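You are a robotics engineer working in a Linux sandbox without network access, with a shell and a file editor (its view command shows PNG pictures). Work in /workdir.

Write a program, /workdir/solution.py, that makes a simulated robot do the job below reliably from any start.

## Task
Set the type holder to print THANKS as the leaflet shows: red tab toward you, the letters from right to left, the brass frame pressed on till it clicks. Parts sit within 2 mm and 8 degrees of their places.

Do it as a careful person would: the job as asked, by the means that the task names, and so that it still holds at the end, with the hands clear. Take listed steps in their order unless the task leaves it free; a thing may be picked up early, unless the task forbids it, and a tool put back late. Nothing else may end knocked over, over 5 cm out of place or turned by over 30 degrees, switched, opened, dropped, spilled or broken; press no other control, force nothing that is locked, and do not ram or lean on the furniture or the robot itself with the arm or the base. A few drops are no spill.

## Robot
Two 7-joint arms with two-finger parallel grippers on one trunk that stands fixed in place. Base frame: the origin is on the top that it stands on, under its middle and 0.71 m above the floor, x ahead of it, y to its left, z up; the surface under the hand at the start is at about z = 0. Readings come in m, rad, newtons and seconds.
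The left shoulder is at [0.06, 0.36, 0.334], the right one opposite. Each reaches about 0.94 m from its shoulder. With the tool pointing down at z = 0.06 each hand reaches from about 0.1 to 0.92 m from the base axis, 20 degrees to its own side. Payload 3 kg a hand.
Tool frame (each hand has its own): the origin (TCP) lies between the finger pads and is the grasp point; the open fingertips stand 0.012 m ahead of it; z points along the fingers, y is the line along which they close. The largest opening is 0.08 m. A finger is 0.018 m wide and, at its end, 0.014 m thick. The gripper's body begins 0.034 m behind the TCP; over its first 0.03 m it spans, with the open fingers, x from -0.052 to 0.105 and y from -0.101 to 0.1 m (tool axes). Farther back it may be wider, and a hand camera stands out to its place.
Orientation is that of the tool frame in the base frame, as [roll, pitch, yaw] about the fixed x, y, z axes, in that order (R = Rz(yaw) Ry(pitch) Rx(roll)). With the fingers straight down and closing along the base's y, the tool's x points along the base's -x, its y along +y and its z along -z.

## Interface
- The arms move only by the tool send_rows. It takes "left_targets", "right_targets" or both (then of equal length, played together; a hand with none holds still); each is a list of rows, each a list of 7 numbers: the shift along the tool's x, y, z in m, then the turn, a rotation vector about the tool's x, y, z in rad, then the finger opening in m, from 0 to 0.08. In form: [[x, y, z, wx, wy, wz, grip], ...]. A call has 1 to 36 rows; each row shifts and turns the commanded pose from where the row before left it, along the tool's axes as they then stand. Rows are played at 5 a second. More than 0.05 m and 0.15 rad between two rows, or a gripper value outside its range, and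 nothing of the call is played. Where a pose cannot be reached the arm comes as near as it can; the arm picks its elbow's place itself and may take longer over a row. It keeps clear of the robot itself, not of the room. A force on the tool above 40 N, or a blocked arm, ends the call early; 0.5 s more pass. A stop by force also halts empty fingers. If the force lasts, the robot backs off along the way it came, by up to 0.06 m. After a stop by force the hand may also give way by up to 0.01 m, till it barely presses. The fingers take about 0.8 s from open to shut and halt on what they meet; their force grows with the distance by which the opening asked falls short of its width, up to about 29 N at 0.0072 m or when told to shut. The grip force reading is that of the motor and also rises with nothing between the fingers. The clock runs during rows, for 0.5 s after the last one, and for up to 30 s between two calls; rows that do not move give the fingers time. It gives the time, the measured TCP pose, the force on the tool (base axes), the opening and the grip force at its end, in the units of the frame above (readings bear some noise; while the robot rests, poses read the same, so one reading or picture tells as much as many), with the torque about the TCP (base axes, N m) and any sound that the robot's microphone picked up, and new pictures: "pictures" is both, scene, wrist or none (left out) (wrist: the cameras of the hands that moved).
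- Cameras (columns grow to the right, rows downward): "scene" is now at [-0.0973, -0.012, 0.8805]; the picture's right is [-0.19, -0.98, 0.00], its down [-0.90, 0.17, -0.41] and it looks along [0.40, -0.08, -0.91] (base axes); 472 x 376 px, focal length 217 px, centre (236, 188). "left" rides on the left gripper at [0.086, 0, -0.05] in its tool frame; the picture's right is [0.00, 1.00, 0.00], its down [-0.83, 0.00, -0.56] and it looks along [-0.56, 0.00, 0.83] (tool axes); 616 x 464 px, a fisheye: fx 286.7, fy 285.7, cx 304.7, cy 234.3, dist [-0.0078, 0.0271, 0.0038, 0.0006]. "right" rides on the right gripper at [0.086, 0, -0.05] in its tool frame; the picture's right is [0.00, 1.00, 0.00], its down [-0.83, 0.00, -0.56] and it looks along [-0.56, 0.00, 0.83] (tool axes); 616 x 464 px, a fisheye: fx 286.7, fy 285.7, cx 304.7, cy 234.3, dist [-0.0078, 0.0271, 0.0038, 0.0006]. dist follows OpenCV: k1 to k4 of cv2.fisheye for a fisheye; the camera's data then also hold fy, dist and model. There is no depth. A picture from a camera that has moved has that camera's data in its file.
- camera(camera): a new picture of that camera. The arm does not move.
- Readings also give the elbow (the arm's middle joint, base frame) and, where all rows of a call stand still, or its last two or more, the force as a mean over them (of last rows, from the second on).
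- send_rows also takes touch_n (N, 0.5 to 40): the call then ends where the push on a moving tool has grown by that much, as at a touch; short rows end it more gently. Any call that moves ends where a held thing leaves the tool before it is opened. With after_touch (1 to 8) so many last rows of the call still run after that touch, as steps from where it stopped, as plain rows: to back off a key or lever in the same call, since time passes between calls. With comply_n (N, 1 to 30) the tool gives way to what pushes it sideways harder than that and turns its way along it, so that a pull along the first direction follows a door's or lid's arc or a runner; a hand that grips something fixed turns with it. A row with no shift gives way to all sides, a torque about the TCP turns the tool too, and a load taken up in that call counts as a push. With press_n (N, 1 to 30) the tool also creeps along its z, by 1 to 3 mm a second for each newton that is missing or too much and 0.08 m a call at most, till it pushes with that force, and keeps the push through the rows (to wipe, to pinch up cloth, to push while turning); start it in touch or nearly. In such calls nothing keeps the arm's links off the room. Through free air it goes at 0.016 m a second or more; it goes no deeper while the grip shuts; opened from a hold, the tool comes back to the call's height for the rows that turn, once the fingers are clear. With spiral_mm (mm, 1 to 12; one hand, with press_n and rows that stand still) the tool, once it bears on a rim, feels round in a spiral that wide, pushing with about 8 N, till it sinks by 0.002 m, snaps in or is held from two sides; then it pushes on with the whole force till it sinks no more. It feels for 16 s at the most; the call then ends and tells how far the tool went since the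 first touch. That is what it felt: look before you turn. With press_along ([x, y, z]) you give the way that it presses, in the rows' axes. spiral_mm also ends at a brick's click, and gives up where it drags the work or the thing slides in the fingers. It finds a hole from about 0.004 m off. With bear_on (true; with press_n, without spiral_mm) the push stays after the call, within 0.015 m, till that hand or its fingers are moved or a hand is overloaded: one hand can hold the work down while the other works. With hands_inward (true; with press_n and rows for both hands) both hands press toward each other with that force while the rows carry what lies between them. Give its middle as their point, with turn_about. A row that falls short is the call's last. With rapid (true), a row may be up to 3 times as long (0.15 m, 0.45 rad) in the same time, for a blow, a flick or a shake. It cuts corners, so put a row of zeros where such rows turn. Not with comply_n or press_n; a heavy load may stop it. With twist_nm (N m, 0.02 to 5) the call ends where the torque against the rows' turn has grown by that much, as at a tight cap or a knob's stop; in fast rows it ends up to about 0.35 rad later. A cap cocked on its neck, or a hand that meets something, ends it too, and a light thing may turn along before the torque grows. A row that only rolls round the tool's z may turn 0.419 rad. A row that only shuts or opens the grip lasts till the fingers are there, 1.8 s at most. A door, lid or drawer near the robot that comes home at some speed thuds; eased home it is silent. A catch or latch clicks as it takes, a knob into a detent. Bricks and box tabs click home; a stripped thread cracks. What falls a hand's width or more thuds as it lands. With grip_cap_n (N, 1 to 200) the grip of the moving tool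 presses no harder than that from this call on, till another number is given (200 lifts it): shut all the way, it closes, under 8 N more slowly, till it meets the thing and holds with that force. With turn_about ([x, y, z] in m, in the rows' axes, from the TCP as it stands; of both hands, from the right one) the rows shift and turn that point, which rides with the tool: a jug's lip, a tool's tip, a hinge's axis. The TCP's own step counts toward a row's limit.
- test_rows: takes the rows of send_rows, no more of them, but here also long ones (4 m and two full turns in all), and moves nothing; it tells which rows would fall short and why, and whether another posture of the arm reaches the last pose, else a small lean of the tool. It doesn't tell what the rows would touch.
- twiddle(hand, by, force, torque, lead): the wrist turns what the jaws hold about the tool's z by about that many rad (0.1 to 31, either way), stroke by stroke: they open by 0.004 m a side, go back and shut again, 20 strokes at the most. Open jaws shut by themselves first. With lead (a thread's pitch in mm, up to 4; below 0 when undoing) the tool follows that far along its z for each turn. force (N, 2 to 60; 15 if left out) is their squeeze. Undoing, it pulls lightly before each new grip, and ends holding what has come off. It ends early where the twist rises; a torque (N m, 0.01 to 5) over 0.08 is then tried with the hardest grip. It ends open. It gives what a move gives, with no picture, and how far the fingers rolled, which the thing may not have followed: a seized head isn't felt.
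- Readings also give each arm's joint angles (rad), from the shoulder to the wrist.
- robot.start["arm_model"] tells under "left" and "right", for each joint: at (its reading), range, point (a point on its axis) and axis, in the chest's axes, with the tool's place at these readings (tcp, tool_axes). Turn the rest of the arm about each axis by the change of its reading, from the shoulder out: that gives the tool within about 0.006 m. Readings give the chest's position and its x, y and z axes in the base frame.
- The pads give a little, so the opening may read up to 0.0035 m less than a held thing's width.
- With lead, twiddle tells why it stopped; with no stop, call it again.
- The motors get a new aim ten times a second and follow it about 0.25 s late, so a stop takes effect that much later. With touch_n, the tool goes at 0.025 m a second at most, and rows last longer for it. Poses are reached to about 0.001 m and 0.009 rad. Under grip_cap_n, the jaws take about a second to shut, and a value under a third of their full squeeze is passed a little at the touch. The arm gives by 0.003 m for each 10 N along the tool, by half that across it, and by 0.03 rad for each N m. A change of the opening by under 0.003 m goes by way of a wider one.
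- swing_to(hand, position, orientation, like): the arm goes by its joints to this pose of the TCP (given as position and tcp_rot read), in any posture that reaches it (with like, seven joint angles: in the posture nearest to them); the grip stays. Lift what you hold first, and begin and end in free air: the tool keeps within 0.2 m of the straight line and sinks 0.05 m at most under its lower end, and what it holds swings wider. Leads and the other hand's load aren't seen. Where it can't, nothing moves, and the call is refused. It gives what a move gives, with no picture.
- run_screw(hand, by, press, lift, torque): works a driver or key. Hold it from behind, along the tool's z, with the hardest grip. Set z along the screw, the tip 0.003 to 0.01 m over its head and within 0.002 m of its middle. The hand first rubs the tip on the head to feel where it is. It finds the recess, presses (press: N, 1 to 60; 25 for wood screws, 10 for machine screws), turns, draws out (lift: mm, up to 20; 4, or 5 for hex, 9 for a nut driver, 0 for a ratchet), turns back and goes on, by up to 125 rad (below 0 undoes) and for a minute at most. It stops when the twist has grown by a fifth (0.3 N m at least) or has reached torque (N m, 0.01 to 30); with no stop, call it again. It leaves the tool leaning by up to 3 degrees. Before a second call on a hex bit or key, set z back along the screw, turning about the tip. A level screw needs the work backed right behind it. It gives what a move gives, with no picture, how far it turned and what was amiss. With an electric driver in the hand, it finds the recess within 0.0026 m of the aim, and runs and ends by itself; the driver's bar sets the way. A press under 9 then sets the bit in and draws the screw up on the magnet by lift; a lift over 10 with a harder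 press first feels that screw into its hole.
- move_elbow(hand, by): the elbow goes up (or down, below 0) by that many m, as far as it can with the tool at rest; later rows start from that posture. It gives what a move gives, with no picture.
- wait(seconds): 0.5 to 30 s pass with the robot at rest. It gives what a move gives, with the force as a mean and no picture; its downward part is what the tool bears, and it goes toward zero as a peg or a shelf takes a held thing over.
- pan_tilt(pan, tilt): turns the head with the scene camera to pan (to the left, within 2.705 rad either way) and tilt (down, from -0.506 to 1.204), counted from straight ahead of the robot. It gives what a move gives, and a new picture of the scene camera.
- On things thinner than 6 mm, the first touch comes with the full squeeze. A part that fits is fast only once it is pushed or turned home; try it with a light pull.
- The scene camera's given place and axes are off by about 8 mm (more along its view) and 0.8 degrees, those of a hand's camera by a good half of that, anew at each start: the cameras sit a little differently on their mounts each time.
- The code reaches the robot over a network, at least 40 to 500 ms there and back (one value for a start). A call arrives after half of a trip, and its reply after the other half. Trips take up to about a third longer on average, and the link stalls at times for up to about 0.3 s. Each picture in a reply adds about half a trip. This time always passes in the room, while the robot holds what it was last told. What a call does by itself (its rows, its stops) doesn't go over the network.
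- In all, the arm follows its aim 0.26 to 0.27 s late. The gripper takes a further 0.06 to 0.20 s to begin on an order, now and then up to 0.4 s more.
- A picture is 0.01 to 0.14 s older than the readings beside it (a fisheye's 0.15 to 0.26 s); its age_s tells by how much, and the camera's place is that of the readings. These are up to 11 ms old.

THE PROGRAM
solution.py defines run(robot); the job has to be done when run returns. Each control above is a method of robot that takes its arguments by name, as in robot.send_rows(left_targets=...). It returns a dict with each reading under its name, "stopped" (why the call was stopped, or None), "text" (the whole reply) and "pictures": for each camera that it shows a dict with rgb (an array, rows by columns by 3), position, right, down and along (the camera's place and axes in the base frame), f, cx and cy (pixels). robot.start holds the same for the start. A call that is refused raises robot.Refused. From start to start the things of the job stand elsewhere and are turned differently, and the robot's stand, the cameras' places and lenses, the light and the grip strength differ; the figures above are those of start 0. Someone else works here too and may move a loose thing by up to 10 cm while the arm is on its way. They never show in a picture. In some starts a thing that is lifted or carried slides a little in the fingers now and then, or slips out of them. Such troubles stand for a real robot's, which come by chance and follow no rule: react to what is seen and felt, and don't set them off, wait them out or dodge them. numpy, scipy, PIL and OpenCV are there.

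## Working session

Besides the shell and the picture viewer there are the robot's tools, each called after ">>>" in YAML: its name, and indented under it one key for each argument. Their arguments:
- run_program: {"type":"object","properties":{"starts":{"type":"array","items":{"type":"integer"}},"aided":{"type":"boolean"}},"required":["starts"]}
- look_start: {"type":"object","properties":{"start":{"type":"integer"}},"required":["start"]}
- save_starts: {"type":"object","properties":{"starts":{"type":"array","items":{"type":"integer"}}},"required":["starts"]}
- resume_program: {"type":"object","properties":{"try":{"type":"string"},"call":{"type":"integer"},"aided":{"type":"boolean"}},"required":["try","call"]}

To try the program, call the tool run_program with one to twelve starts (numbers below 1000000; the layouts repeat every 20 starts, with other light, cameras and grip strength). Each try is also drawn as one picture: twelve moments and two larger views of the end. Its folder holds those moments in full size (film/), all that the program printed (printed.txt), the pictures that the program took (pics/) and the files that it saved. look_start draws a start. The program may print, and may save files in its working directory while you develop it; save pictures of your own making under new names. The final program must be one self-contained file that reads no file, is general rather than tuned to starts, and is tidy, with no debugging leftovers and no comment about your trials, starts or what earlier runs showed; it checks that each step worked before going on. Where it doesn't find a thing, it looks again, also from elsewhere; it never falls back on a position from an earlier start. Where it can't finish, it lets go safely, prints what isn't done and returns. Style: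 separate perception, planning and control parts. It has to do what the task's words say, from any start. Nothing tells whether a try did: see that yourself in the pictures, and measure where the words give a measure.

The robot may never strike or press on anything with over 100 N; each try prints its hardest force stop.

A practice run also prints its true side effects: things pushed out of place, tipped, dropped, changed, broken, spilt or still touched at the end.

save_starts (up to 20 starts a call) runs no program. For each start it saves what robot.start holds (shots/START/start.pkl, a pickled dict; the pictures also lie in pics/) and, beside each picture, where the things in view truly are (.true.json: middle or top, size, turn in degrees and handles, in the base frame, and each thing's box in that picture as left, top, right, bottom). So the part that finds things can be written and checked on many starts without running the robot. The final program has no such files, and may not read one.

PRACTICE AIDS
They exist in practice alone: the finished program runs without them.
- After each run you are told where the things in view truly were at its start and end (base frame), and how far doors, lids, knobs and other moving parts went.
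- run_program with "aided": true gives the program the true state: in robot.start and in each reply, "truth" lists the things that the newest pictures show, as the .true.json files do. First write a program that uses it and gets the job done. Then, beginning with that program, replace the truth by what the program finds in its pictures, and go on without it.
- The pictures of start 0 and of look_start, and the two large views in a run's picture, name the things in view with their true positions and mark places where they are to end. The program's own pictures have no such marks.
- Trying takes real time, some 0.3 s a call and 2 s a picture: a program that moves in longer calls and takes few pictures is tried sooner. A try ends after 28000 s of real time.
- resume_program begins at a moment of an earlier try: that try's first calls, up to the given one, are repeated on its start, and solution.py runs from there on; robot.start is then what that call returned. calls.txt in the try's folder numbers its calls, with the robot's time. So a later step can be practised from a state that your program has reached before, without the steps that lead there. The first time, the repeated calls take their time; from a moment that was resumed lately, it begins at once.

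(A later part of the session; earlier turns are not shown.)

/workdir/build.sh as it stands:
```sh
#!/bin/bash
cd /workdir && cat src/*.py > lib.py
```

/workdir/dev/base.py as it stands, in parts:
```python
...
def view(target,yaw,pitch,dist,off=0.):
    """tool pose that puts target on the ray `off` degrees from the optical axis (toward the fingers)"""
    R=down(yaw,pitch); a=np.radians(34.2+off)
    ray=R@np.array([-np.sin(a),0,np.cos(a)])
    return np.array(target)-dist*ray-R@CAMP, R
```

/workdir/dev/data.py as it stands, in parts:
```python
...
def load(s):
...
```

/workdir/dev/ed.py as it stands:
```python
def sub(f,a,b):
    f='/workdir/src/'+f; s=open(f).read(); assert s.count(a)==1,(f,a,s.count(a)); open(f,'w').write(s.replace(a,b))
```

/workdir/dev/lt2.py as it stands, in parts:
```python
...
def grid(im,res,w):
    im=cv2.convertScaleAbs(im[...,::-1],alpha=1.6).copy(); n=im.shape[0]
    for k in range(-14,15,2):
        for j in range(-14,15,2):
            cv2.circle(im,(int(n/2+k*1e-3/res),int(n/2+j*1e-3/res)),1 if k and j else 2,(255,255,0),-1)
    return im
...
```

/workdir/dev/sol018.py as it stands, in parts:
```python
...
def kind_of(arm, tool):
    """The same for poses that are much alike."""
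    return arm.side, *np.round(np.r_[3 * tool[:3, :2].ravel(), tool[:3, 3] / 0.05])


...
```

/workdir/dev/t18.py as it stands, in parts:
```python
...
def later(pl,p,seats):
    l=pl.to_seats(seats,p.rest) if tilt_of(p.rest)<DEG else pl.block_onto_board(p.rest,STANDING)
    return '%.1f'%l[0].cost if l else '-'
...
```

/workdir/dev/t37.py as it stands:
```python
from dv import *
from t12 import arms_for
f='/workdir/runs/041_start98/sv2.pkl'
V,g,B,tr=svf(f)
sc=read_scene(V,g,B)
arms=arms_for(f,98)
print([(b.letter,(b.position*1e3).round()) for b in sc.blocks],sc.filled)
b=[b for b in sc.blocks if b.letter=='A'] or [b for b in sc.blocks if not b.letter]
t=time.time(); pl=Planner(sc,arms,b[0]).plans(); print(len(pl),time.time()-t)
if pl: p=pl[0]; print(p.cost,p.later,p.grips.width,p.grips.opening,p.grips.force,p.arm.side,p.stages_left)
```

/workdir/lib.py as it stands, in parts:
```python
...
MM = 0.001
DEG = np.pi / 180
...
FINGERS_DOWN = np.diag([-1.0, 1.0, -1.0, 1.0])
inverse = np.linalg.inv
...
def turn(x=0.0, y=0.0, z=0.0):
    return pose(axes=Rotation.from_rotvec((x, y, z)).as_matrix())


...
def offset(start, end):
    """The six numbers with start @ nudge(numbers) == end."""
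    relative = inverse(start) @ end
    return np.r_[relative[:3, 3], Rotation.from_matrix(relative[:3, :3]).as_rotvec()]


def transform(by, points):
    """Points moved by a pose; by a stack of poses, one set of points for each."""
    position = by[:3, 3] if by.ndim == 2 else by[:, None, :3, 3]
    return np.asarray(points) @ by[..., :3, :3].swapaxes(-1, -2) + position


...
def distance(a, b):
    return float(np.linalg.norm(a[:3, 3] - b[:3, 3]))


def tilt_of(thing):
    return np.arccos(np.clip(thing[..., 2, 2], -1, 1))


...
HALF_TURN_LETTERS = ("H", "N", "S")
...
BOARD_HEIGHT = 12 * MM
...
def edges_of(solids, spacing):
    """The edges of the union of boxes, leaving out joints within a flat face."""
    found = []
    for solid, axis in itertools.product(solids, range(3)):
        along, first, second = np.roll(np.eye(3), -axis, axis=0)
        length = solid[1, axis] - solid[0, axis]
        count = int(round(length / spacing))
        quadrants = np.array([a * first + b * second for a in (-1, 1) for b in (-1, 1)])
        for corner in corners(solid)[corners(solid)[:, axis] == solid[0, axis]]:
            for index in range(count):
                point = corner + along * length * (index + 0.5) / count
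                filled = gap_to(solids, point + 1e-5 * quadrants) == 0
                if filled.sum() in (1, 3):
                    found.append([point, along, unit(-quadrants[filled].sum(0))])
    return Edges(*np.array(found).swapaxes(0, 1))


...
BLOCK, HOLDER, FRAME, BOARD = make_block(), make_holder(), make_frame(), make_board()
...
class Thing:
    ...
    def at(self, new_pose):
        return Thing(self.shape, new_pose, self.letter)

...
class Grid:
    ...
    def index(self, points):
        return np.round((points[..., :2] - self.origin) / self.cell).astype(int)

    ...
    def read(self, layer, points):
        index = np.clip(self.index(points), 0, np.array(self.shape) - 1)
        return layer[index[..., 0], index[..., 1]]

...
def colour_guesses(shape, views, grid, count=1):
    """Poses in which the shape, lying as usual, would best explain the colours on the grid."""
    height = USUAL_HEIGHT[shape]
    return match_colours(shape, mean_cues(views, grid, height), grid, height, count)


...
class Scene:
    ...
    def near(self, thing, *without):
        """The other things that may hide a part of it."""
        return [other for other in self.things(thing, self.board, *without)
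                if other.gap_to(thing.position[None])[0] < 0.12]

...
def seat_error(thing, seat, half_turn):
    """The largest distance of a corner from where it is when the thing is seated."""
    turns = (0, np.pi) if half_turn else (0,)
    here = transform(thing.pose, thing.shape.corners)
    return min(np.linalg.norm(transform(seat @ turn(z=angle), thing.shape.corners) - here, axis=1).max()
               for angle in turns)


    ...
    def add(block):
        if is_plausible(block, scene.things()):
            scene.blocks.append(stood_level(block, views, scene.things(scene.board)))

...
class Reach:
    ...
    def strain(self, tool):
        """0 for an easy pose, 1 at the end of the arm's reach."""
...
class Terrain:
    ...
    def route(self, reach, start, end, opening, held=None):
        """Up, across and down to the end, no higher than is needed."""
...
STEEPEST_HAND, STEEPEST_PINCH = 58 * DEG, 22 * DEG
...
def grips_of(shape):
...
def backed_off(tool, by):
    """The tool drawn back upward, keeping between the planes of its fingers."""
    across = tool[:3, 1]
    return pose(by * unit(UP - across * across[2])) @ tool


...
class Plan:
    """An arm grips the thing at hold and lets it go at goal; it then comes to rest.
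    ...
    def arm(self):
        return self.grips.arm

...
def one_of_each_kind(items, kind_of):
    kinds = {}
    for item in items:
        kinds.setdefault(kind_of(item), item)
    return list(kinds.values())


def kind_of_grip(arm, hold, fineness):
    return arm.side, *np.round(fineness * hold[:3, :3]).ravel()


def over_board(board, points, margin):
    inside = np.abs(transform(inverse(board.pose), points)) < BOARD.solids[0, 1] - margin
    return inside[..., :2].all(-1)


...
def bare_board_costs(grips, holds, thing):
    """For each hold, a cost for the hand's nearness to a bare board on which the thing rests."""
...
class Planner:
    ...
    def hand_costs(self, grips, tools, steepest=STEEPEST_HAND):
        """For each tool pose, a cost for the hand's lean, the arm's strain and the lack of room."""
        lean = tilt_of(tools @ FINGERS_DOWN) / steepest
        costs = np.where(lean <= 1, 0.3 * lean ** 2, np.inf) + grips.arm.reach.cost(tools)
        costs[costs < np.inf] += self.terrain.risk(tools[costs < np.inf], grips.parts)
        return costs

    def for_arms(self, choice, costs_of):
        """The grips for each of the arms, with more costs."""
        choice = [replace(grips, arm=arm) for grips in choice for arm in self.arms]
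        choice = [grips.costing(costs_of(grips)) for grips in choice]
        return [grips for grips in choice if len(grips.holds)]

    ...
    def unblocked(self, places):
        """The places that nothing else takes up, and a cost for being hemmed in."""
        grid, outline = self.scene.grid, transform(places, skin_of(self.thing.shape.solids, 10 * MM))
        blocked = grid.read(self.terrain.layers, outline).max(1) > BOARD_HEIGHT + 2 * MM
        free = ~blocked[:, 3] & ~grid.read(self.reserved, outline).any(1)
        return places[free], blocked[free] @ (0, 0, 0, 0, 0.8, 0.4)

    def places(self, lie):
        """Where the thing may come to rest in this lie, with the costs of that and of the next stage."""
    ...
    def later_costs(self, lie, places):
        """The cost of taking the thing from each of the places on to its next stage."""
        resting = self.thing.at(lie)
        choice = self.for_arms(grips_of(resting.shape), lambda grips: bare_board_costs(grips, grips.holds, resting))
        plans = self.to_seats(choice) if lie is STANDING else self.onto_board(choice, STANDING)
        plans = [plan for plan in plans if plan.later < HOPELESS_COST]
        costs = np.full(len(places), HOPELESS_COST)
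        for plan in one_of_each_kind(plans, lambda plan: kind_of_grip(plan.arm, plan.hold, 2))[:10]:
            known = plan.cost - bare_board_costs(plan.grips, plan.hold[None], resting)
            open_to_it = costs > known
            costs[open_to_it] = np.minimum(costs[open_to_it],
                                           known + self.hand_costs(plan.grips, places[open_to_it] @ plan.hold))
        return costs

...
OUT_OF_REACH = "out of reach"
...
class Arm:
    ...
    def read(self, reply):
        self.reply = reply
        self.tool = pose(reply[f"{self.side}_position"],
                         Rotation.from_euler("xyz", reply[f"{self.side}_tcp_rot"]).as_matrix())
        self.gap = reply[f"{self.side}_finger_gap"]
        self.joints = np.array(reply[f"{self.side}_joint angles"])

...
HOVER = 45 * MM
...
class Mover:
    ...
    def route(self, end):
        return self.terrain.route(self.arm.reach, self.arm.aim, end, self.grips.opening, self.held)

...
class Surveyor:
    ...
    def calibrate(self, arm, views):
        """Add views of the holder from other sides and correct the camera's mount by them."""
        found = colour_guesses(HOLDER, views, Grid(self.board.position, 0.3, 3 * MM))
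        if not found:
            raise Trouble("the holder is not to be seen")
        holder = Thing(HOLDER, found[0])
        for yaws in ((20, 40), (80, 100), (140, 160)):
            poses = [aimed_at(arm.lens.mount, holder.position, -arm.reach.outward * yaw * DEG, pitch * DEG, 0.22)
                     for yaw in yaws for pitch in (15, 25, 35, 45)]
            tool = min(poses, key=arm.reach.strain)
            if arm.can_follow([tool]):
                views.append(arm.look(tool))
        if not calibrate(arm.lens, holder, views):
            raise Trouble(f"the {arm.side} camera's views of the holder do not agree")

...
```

```bash
cd /workdir; sed -n 1,30p runs/043_start98/log.txt | cut -c1-220; sed -n 200,215p runs/043_start98/calls.txt; ls runs/043_start98/film runs/043_start98/pics | head -60
```

```text
[50 373s] SCENE filled {0, 1} holder [300.3, 9.6, 34.0] -90.0 frame [223.0, 10.0, 26.5] t0 None@413,-178,13t102 S@498,18,17t32 K@298,-153,12t0 E@380,40,24t0 L@443,-20,24t0 N@392,-115,24t0
[53 399s]   v1 again block 0.93 [0.3, 0.2, 0.9] [0.2, -0.2, 0.3] truth letter a [-0.1, 0.9, 0.4] tilt 103
[53 399s]   READ None -> A
[57 404s] PLAN block A tilt102 left c5.0 w20/40 y-84p-7>y-190p-8 lean0 rest103 at [394.7, -50.3] later 1.1
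[58 405s]   v2 again block 0.91 [-0.2, -0.1, -0.2] [0.4, -0.1, -0.2] truth letter a [-0.0, 0.6, 0.3] tilt 103
[64 417s] TROUBLE the block is not held as it should be
[94 471s] SCENE filled {0, 1} holder [300.2, 9.5, 34.1] -90.0 frame [223.0, 9.8, 26.5] t0 S@498,17,18t33 None@430,-79,25t104 K@298,-153,12t0 E@380,40,24t0 N@392,-115,24t0 L@443,-20,24t0
[97 503s]   v3 again block 0.90 [-0.7, 0.0, 0.3] [-0.0, -0.7, 0.6] truth letter a [0.3, 0.5, 0.5] tilt 103
[97 503s]   READ None -> A
[100 516s]   >> swing_to  F []
[104 523s] PLAN block A tilt104 left c2.3 w20/32 y-211p44>y-90p-40 lean20 rest0 at [424.8, 114.2] later 0.7
[105 524s]   v4 again block 0.89 [-0.5, 0.1, -0.1] [0.6, -0.5, -0.9] truth letter a [0.1, -0.1, 0.5] tilt 103
[115 543s]   >> send_rows stopped in row 15 (left hand): the force on the tool changed by as much as was asked; the commanded pose now lies on the row' F [[0.3, 0.2, 0.8]]
[118 546s]   v5 again block 0.81 [-1.0, -3.9, -0.0] [-0.0, -0.0, 1.0] truth letter a [0.8, -0.9, -0.0] tilt 0
[121 555s]   >> swing_to  F []
[125 562s] PLAN block A tilt0 right c0.7 w20/32 y1p0>y90p0 SEAT
[126 563s]   v6 again block 0.82 [-0.0, -0.6, 0.0] [0.0, -0.0, -0.3] truth letter a [0.8, -0.3, -0.0] tilt 0
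[131 571s]   >> send_rows stopped in row 9 (right hand): the held thing left the tool; the commanded pose is now the measured one F [[-0.3, 0.1, 0.6]]
[131 571s] TROUBLE the right hand did not get there (stopped in row 9 (right hand): the held thing left the tool)
[161 624s] SCENE filled {0, 1} holder [300.2, 9.7, 34.0] -90.1 frame [222.9, 10.0, 26.5] t0 S@498,17,17t33 E@380,40,24t0 K@298,-153,12t0 L@443,-20,24t0 A@420,112,24t0 N@392,-115,24t0 None@262,-41,28t94
[165 652s] PLAN block A tilt0 right c0.7 w20/32 y5p0>y90p0 SEAT
[166 654s]   v7 again block 0.79 [-0.3, -0.4, -0.0] [0.0, 0.0, 0.1] truth letter a [0.4, -0.2, 0.0] tilt 0
[174 666s]   v8 held 0.94 [-0.3, 0.0, -0.2] [0.0, 1.5, -0.0] gap 19.4 truth letter a [-0.5, 0.4, -0.1] tilt 1
[174 666s]   v9 again holder 0.83 [-0.1, -0.0, -0.0] [-0.0, -0.0, 0.0] truth type hol [5.1, -0.2, 0.0] tilt 0
[177 673s]   >> send_rows stopped in row 18 (right hand): the force on the tool changed by as much as was asked; the commanded pose now lies on the row F [[0.0, -0.2, 0.9]]
[177 673s]   felt True [0.4, -0.0, 0.3]
[180 676s]   v10 again holder 0.85 [0.1, 0.1, -0.0] [-0.0, 0.0, 0.0] truth type hol [5.2, -0.3, -0.0] tilt 0
[180 676s]   pocket 2 ('A', np.float64(1.4))
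[184 681s] PLAN block N tilt0 right c0.7 w20/32 y-17p0>y90p-0 SEAT
[185 682s]   v11 again block 0.81 [-0.4, 0.0, -0.0] [-0.0, -0.0, -0.7] truth letter n [0.4, -0.2, 0.0] tilt 0
200 401.8 s test_rows
201 403.8 s send_rows
202 403.9 s test_rows
203 404.0 s test_rows
204 405.1 s send_rows
205 406.0 s send_rows
206 406.9 s send_rows
207 408.7 s send_rows
208 411.4 s send_rows
209 412.6 s send_rows
210 417.2 s send_rows
211 418.7 s send_rows
212 420.0 s send_rows
213 422.0 s send_rows
214 427.3 s send_rows
215 430.5 s send_rows
runs/043_start98/film:
00_0s.png
01_36s.png
02_61s.png
03_97s.png
04_146s.png
05_211s.png
06_263s.png
07_361s.png
08_456s.png
09_652s.png
10_764s.png
11_855s.png

runs/043_start98/pics:
179_right.json
179_right.png
182_left.json
182_left.png
184_right.json
184_right.png
189_right.json
189_right.png
191_right.json
191_right.png
193_right.json
193_right.png
195_right.json
195_right.png
197_right.json
197_right.png
200_right.json
200_right.png
204_right.json
204_right.png
207_right.json
207_right.png
213_left.json
213_left.png
215_left.json
215_left.png
217_left.json
217_left.png
219_left.json
219_left.png
221_left.json
221_left.png
224_left.json
224_left.png
228_left.json
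228_left.png
231_left.json
231_left.png
237_left.json
237_left.png
242_left.json
242_left.png
256_right.json
256_right.png
259_right.json
```

View /workdir/runs/043_start98/film.png

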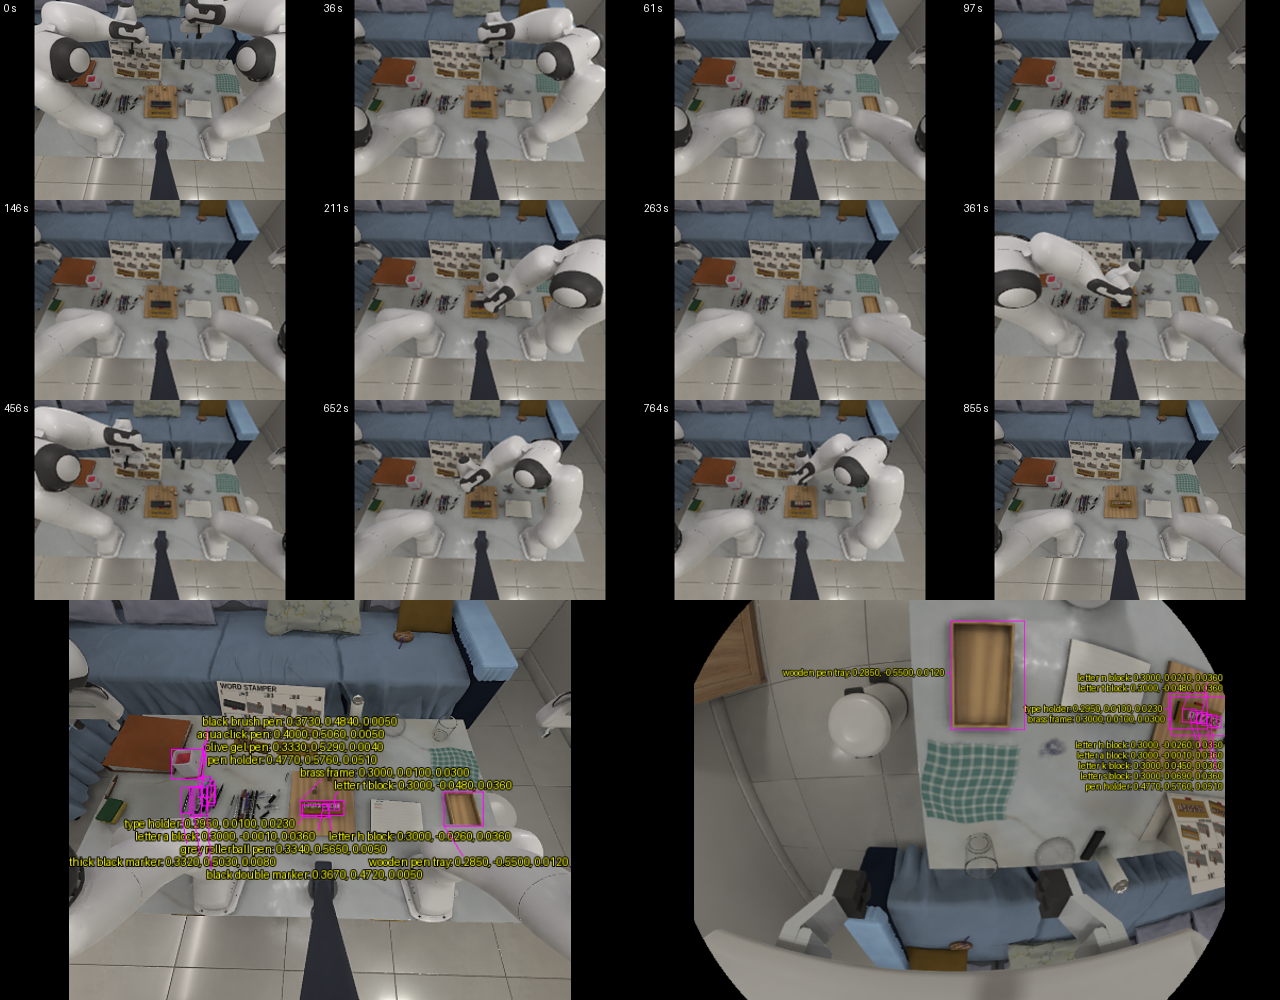

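```bash
cd /workdir; ./build.sh; python -m pyflakes lib.py 2>&1 | head; awk '{ if (length($0)>110) print FILENAME": "FNR": "length($0)}' src/*.py | wc -l;  awk '{ if (length($0)>116) print FILENAME": "FNR": "length($0)}' src/*.py; python - <<'E'
import ast,re,collections
s=open('/workdir/lib.py').read(); t=ast.parse(s)
names=set()
for n in ast.walk(t):
    if isinstance(n,(ast.FunctionDef,ast.ClassDef)): names.add(n.name)
    if isinstance(n,ast.Name) and isinstance(n.ctx,ast.Store): names.add(n.id)
    if isinstance(n,ast.Attribute) and isinstance(n.ctx,ast.Store): names.add(n.attr)
    if isinstance(n,ast.arg): names.add(n.arg)
    if isinstance(n,ast.alias): names.add(n.asname or n.name)
c=collections.Counter(re.findall(r'\w+',s))
print([n for n in names if c[n]<2])
E
grep -n "#" lib.py | grep -v "# ====" | cut -c1-170
```

```text
python3.13: No module named pyflakes
21
src/h_scene.py: 160: 119
src/j_planning.py: 333: 118
src/j_planning.py: 410: 118
src/j_planning.py: 432: 117
['__add__', '__getitem__', '__post_init__']
21:# Geometry
132:# Models of the things
137:# Centre lines of the mirrored letters as seen from above, as x, y, x, y ... in mm.
326:# Perception: pictures
503:# Perception: fitting a model's edges to pictures
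528:        # The outline of a raised letter is its foot on the near side, its top on the far.
628:# Perception: searching for things
630:# Level regions (x, y in mm) of each large thing: the cue that they should show, its weight,
631:# the outer box and the inner box that is left out.
755:            # A level holder stands on the table or on the board, which tells its height exactly.
805:# Perception: heights from several views
837:    # A pixel shows one point only: keep those that are the best along most of their rays.
853:# Perception: letter blocks
889:    # The face of a lying block is often partly covered, which makes one letter look like another.
964:# Perception: the whole scene
1183:    # The like edges of neighbouring pockets match each other and show as points in the air.
1191:# Perception: following a known thing in a single close view
1237:# Planning: where an arm can go
1320:# Planning: room for the hand
1399:# Planning: grips
1501:# Planning: moving a thing
1506:# How far a standing block may lean about its x and its y axis and still fall back.
1774:# Control: one arm
1780:# Joint angles at the parking pose from which the elbow stays up on the way to the board.
1919:# Control: picking up and putting down
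2122:# The job: looking round
2124:# Camera places for a survey: ahead of and outward from the board's middle, height, and pitch.
2194:# The job: step by step
```

```bash
cd /workdir; awk '{ if (length($0)>110) print FILENAME":"FNR": "$0}' src/*.py
```

```text
src/e_search.py:68:         return np.tensordot(weights.astype(np.complex64), self.windows[layer, index[:, 0], index[:, 1]], 1).real
src/h_scene.py:38:         loose = [thing for thing in (self.board, self.holder, self.frame, *self.blocks) if thing not in without]
src/h_scene.py:160:         return [guess for guess in colour_guesses(shape, views, coarse, 6) if not grid.read(leaflet, guess[:3, 3])][:2]
src/i_reach.py:11:         shoulders = {name: transform(chest, start["arm_model"][name]["point"][1]) for name in ("left", "right")}
src/i_reach.py:59:         tilts = np.array([offset(turn(z=yaw), tool @ FINGERS_DOWN)[3:] for yaw, tool in zip(yaws, (start, end))])
src/j_planning.py:227:         return np.vstack([transform(self.take, hand), transform(self.leave, hand), self.thing.at(self.rest).skin])
src/j_planning.py:277:     fits = ((tilt_of(tools @ FINGERS_DOWN) < STEEPEST_HAND) & (np.abs(tools[:, 2, 1]) < np.sin(STEEPEST_PINCH))
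src/j_planning.py:298:     return one_of_each_kind(found, lambda release: kind_of_grip(release[1].arm, release[3].pose @ release[2], 4))
src/j_planning.py:333:             plans += [Plan(cost, self.thing, grips, hold, seat, seat) for cost, hold in zip(grips.costs, grips.holds)]
src/j_planning.py:342:         return self.unblocked(places[over_board(board, transform(places, self.thing.shape.corners), margin).all(1)])
src/j_planning.py:365:         choice = self.for_arms(grips_of(resting.shape), lambda grips: bare_board_costs(grips, grips.holds, resting))
src/j_planning.py:373:                                            known + self.hand_costs(plan.grips, places[open_to_it] @ plan.hold))
src/j_planning.py:392:         """Plans that hook a finger into the window of a leaning frame and pull it downhill till it lies flat."""
src/j_planning.py:410:             plans += [Plan(totals[i], self.thing, grips, hold, leaves[i] @ inverse(hold), rests[i], later[i], 1, True)
src/j_planning.py:432:             safe = [plan for plan in plans if max(plan.cost, 0 if self.goes_aside else plan.later + 0.2) < safe_cost]
src/k_control.py:47:         stopped = self.reply["stopped"] or (OUT_OF_REACH if missed and OUT_OF_REACH in self.reply["text"] else None)
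src/l_handling.py:27:             poses += self.terrain.route(self.arm.reach, poses[-1], backed_off(tool, HOVER), self.grips.opening)
src/l_handling.py:55:         if read.letter != thing.letter or seat_error(read, thing.pose, read.letter in HALF_TURN_LETTERS) > 4 * MM:
src/l_handling.py:129:         others = [self.held.at(view.tool @ self.held.pose), *scene.seated, *scene.near(scene.holder, self.thing)]
src/l_handling.py:169:         outlook = sides[np.argmin([distance(tool, arm.tool) + (arm.reach.strain(tool) > 1) for tool in tools])]
src/m_survey.py:43:             poses = [aimed_at(arm.lens.mount, holder.position, -arm.reach.outward * yaw * DEG, pitch * DEG, 0.22)
```

```bash
cd /workdir; python - <<'E'
import json,glob
for s in range(20):
    got=None
    for f in sorted(glob.glob(f'shots/{s}/pics/*.true.json')):
        d=json.load(open(f))
        things=d if isinstance(d,list) else d.get('things',d)
        for t in things:
            if isinstance(t,dict) and 'type holder' in t.get('name',''): got=t
    print(s,got and {k:got[k] for k in got if k not in('box','name','size')})
E
grep -h "SCENE" runs/0{39,40,41}_start*/log.txt | grep "filled set()" | sed -E 's/.*holder \[[^]]*\] ([-0-9.]+) .*/\1/' | sort -n | uniq -c | tr '\n' ' '; grep -l "PLAN holder" runs/*/log.txt | tr '\n' ' '
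```

```text
0 {'centre': [0.23, -0.052, 0.023], 'yaw': -86.0, 'tilt': 0, 'foot_top_z': [0.012, 0.034]}
1 {'centre': [0.234, -0.063, 0.023], 'yaw': -93.0, 'tilt': 0, 'foot_top_z': [0.012, 0.034]}
2 {'centre': [0.245, 0.06, 0.023], 'yaw': -90.0, 'tilt': 0, 'foot_top_z': [0.012, 0.034]}
3 {'centre': [0.254, -0.125, 0.023], 'yaw': -94.0, 'tilt': 0, 'foot_top_z': [0.012, 0.034]}
4 {'centre': [0.248, -0.045, 0.023], 'yaw': -91.0, 'tilt': 0, 'foot_top_z': [0.012, 0.034]}
5 {'centre': [0.306, 0.18, 0.023], 'yaw': -97.0, 'tilt': 0, 'foot_top_z': [0.012, 0.034]}
6 {'centre': [0.245, 0.01, 0.023], 'yaw': -90.0, 'tilt': 0, 'foot_top_z': [0.012, 0.034]}
7 {'centre': [0.245, 0.06, 0.023], 'yaw': -90.0, 'tilt': 0, 'foot_top_z': [0.012, 0.034]}
8 {'centre': [0.291, 0.006, 0.023], 'yaw': -91.0, 'tilt': 0, 'foot_top_z': [0.012, 0.034]}
9 {'centre': [0.307, -0.003, 0.023], 'yaw': -87.0, 'tilt': 0, 'foot_top_z': [0.012, 0.034]}
10 {'centre': [0.295, -0.04, 0.023], 'yaw': -90.0, 'tilt': 0, 'foot_top_z': [0.012, 0.034]}
11 {'centre': [0.245, 0.01, 0.023], 'yaw': -90.0, 'tilt': 0, 'foot_top_z': [0.012, 0.034]}
12 {'centre': [0.32, -0.117, 0.023], 'yaw': -87.0, 'tilt': 0, 'foot_top_z': [0.012, 0.034]}
13 {'centre': [0.313, 0.086, 0.023], 'yaw': -92.0, 'tilt': 0, 'foot_top_z': [0.012, 0.034]}
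14 {'centre': [0.305, -0.001, 0.023], 'yaw': -92.0, 'tilt': 0, 'foot_top_z': [0.012, 0.034]}
15 {'centre': [0.295, -0.09, 0.023], 'yaw': -90.0, 'tilt': 0, 'foot_top_z': [0.012, 0.034]}
16 {'centre': [0.232, -0.055, 0.023], 'yaw': -87.0, 'tilt': 0, 'foot_top_z': [0.012, 0.034]}
17 {'centre': [0.245, 0.06, 0.023], 'yaw': -90.0, 'tilt': 0, 'foot_top_z': [0.012, 0.034]}
18 {'centre': [0.295, 0.01, 0.023], 'yaw': -90.0, 'tilt': 0, 'foot_top_z': [0.012, 0.034]}
19 {'centre': [0.287, 0.001, 0.023], 'yaw': -88.0, 'tilt': 0, 'foot_top_z': [0.012, 0.034]}
      1 -96.6       1 -93.7       2 -92.7       1 -92.3       2 -92.2       1 -91.9       1 -91.8       2 -90.9       1 -90.6       1 -90.3       4 -90.2      27 -90.0       3 -89.9       4 -88.5       4 -87.4       1 -87.0       3 -86.7       1 -86.6       1 -86.2       4 -86.1       2 -86.0 runs/017_start12/log.txt runs/017_start3/log.txt runs/018_start5/log.txt runs/021_start39/log.txt runs/026_start43/log.txt runs/026_start45/log.txt runs/026_start52/log.txt runs/034_start63/log.txt runs/034_start65/log.txt runs/034_start72/log.txt runs/040_start83/log.txt runs/040_start85/log.txt runs/041_start92/log.txt runs/042_start23/log.txt 
```

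```bash
cd /workdir; cp -r src src_bak_043; python - <<'E'
import sys; sys.path.insert(0,'dev')
from ed import sub
sub('e_search.py','''        return np.tensordot(weights.astype(np.complex64), self.windows[layer, index[:, 0], index[:, 1]], 1).real
''','''        windows = self.windows[layer, index[:, 0], index[:, 1]]
        return np.tensordot(weights.astype(np.complex64), windows, 1).real
''')
sub('h_scene.py','''        loose = [thing for thing in (self.board, self.holder, self.frame, *self.blocks) if thing not in without]
''','''        listed = (self.board, self.holder, self.frame, *self.blocks)
        loose = [thing for thing in listed if thing not in without]
''')
sub('h_scene.py','''        return [guess for guess in colour_guesses(shape, views, coarse, 6) if not grid.read(leaflet, guess[:3, 3])][:2]
''','''        found = colour_guesses(shape, views, coarse, 6)
        return [guess for guess in found if not grid.read(leaflet, guess[:3, 3])][:2]
''')
sub('i_reach.py','''        shoulders = {name: transform(chest, start["arm_model"][name]["point"][1]) for name in ("left", "right")}
''','''        shoulders = {name: transform(chest, start["arm_model"][name]["point"][1])
                     for name in ("left", "right")}
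''')
sub('i_reach.py','''        tilts = np.array([offset(turn(z=yaw), tool @ FINGERS_DOWN)[3:] for yaw, tool in zip(yaws, (start, end))])
''','''        tilts = np.array([offset(turn(z=yaw), tool @ FINGERS_DOWN)[3:]
                          for yaw, tool in zip(yaws, (start, end))])
''')
sub('j_planning.py','''        return np.vstack([transform(self.take, hand), transform(self.leave, hand), self.thing.at(self.rest).skin])
''','''        resting = self.thing.at(self.rest)
        return np.vstack([transform(self.take, hand), transform(self.leave, hand), resting.skin])
''')
sub('j_planning.py','''    fits = ((tilt_of(tools @ FINGERS_DOWN) < STEEPEST_HAND) & (np.abs(tools[:, 2, 1]) < np.sin(STEEPEST_PINCH))
            & (tips > 1.5 * MM) & (hand > 4 * MM - BOARD_HEIGHT))
''','''    lean, pinch = tilt_of(tools @ FINGERS_DOWN), np.abs(tools[:, 2, 1])
    fits = ((lean < STEEPEST_HAND) & (pinch < np.sin(STEEPEST_PINCH))
            & (tips > 1.5 * MM) & (hand > 4 * MM - BOARD_HEIGHT))
''')
sub('j_planning.py','''    found = []
    for grips, lean in itertools.product(choice, leans):''','''    def kind_of(release):
        _, grips, hold, leaning = release
        return kind_of_grip(grips.arm, leaning.pose @ hold, 4)

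    found = []
    for grips, lean in itertools.product(choice, leans):''')
sub('j_planning.py','''    return one_of_each_kind(found, lambda release: kind_of_grip(release[1].arm, release[3].pose @ release[2], 4))
''','''    return one_of_each_kind(found, kind_of)
''')
sub('j_planning.py','''            plans += [Plan(cost, self.thing, grips, hold, seat, seat) for cost, hold in zip(grips.costs, grips.holds)]
''','''            plans += [Plan(cost, self.thing, grips, hold, seat, seat)
                      for cost, hold in zip(grips.costs, grips.holds)]
''')
sub('j_planning.py','''        return self.unblocked(places[over_board(board, transform(places, self.thing.shape.corners), margin).all(1)])
''','''        borne = over_board(board, transform(places, self.thing.shape.corners), margin).all(1)
        return self.unblocked(places[borne])
''')
sub('j_planning.py','''        choice = self.for_arms(grips_of(resting.shape), lambda grips: bare_board_costs(grips, grips.holds, resting))
''','''        choice = self.for_arms(grips_of(resting.shape),
                               lambda grips: bare_board_costs(grips, grips.holds, resting))
''')
sub('j_planning.py','''            open_to_it = costs > known
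            costs[open_to_it] = np.minimum(costs[open_to_it],
                                           known + self.hand_costs(plan.grips, places[open_to_it] @ plan.hold))
''','''            dearer = costs > known
            total = known + self.hand_costs(plan.grips, places[dearer] @ plan.hold)
            costs[dearer] = np.minimum(costs[dearer], total)
''')
sub('j_planning.py','''"""Plans that hook a finger into the window of a leaning frame and pull it downhill till it lies flat."""''','''"""Plans that hook a finger into a leaning frame's window and pull downhill till it lies flat."""''')
sub('j_planning.py','''            plans += [Plan(totals[i], self.thing, grips, hold, leaves[i] @ inverse(hold), rests[i], later[i], 1, True)
''','''            goals = leaves @ inverse(hold)
            plans += [Plan(totals[i], self.thing, grips, hold, goals[i], rests[i], later[i], 1, is_drag=True)
''')
sub('j_planning.py','''            safe = [plan for plan in plans if max(plan.cost, 0 if self.goes_aside else plan.later + 0.2) < safe_cost]
''','''            safe = [plan for plan in plans
                    if plan.cost < safe_cost and (self.goes_aside or plan.later + 0.2 < safe_cost)]
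''')
sub('k_control.py','''        stopped = self.reply["stopped"] or (OUT_OF_REACH if missed and OUT_OF_REACH in self.reply["text"] else None)
''','''        fell_short = missed and OUT_OF_REACH in self.reply["text"]
        stopped = self.reply["stopped"] or (OUT_OF_REACH if fell_short else None)
''')
sub('l_handling.py','''            poses += self.terrain.route(self.arm.reach, poses[-1], backed_off(tool, HOVER), self.grips.opening)
''','''            hover = backed_off(tool, HOVER)
            poses += self.terrain.route(self.arm.reach, poses[-1], hover, self.grips.opening)
''')
sub('l_handling.py','''        if read.letter != thing.letter or seat_error(read, thing.pose, read.letter in HALF_TURN_LETTERS) > 4 * MM:
''','''        has_moved = seat_error(read, thing.pose, read.letter in HALF_TURN_LETTERS) > 4 * MM
        if has_moved or read.letter != thing.letter:
''')
sub('l_handling.py','''        others = [self.held.at(view.tool @ self.held.pose), *scene.seated, *scene.near(scene.holder, self.thing)]
''','''        in_hand = self.held.at(view.tool @ self.held.pose)
        others = [in_hand, *scene.seated, *scene.near(scene.holder, self.thing)]
''')
sub('l_handling.py','''        outlook = sides[np.argmin([distance(tool, arm.tool) + (arm.reach.strain(tool) > 1) for tool in tools])]
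''','''        costs = [distance(tool, arm.tool) + (arm.reach.strain(tool) > 1) for tool in tools]
        outlook = sides[np.argmin(costs)]
''')
sub('m_survey.py','''        holder = Thing(HOLDER, found[0])
''','''        holder, inward = Thing(HOLDER, found[0]), -arm.reach.outward
''')
sub('m_survey.py','-arm.reach.outward * yaw * DEG, pitch','inward * yaw * DEG, pitch')
E
./build.sh; awk '{ if (length($0)>110) print FILENAME":"FNR": "$0}' src/*.py; cd dev; OMP_NUM_THREADS=1 python t37.py; cd ..; cp lib.py solution.py; python -c "import solution"
```

```text
[(None, array([ 412., -177.,   13.])), ('S', array([498.,  18.,  18.])), ('E', array([380.,  40.,  24.])), ('K', array([ 298., -153.,   12.])), ('L', array([443., -20.,  24.])), ('N', array([ 392., -115.,   24.]))] {0, 1}
222 3.0993704795837402
5.115777424919368 1.1179204447992286 0.0198 0.04 12 left 2
```

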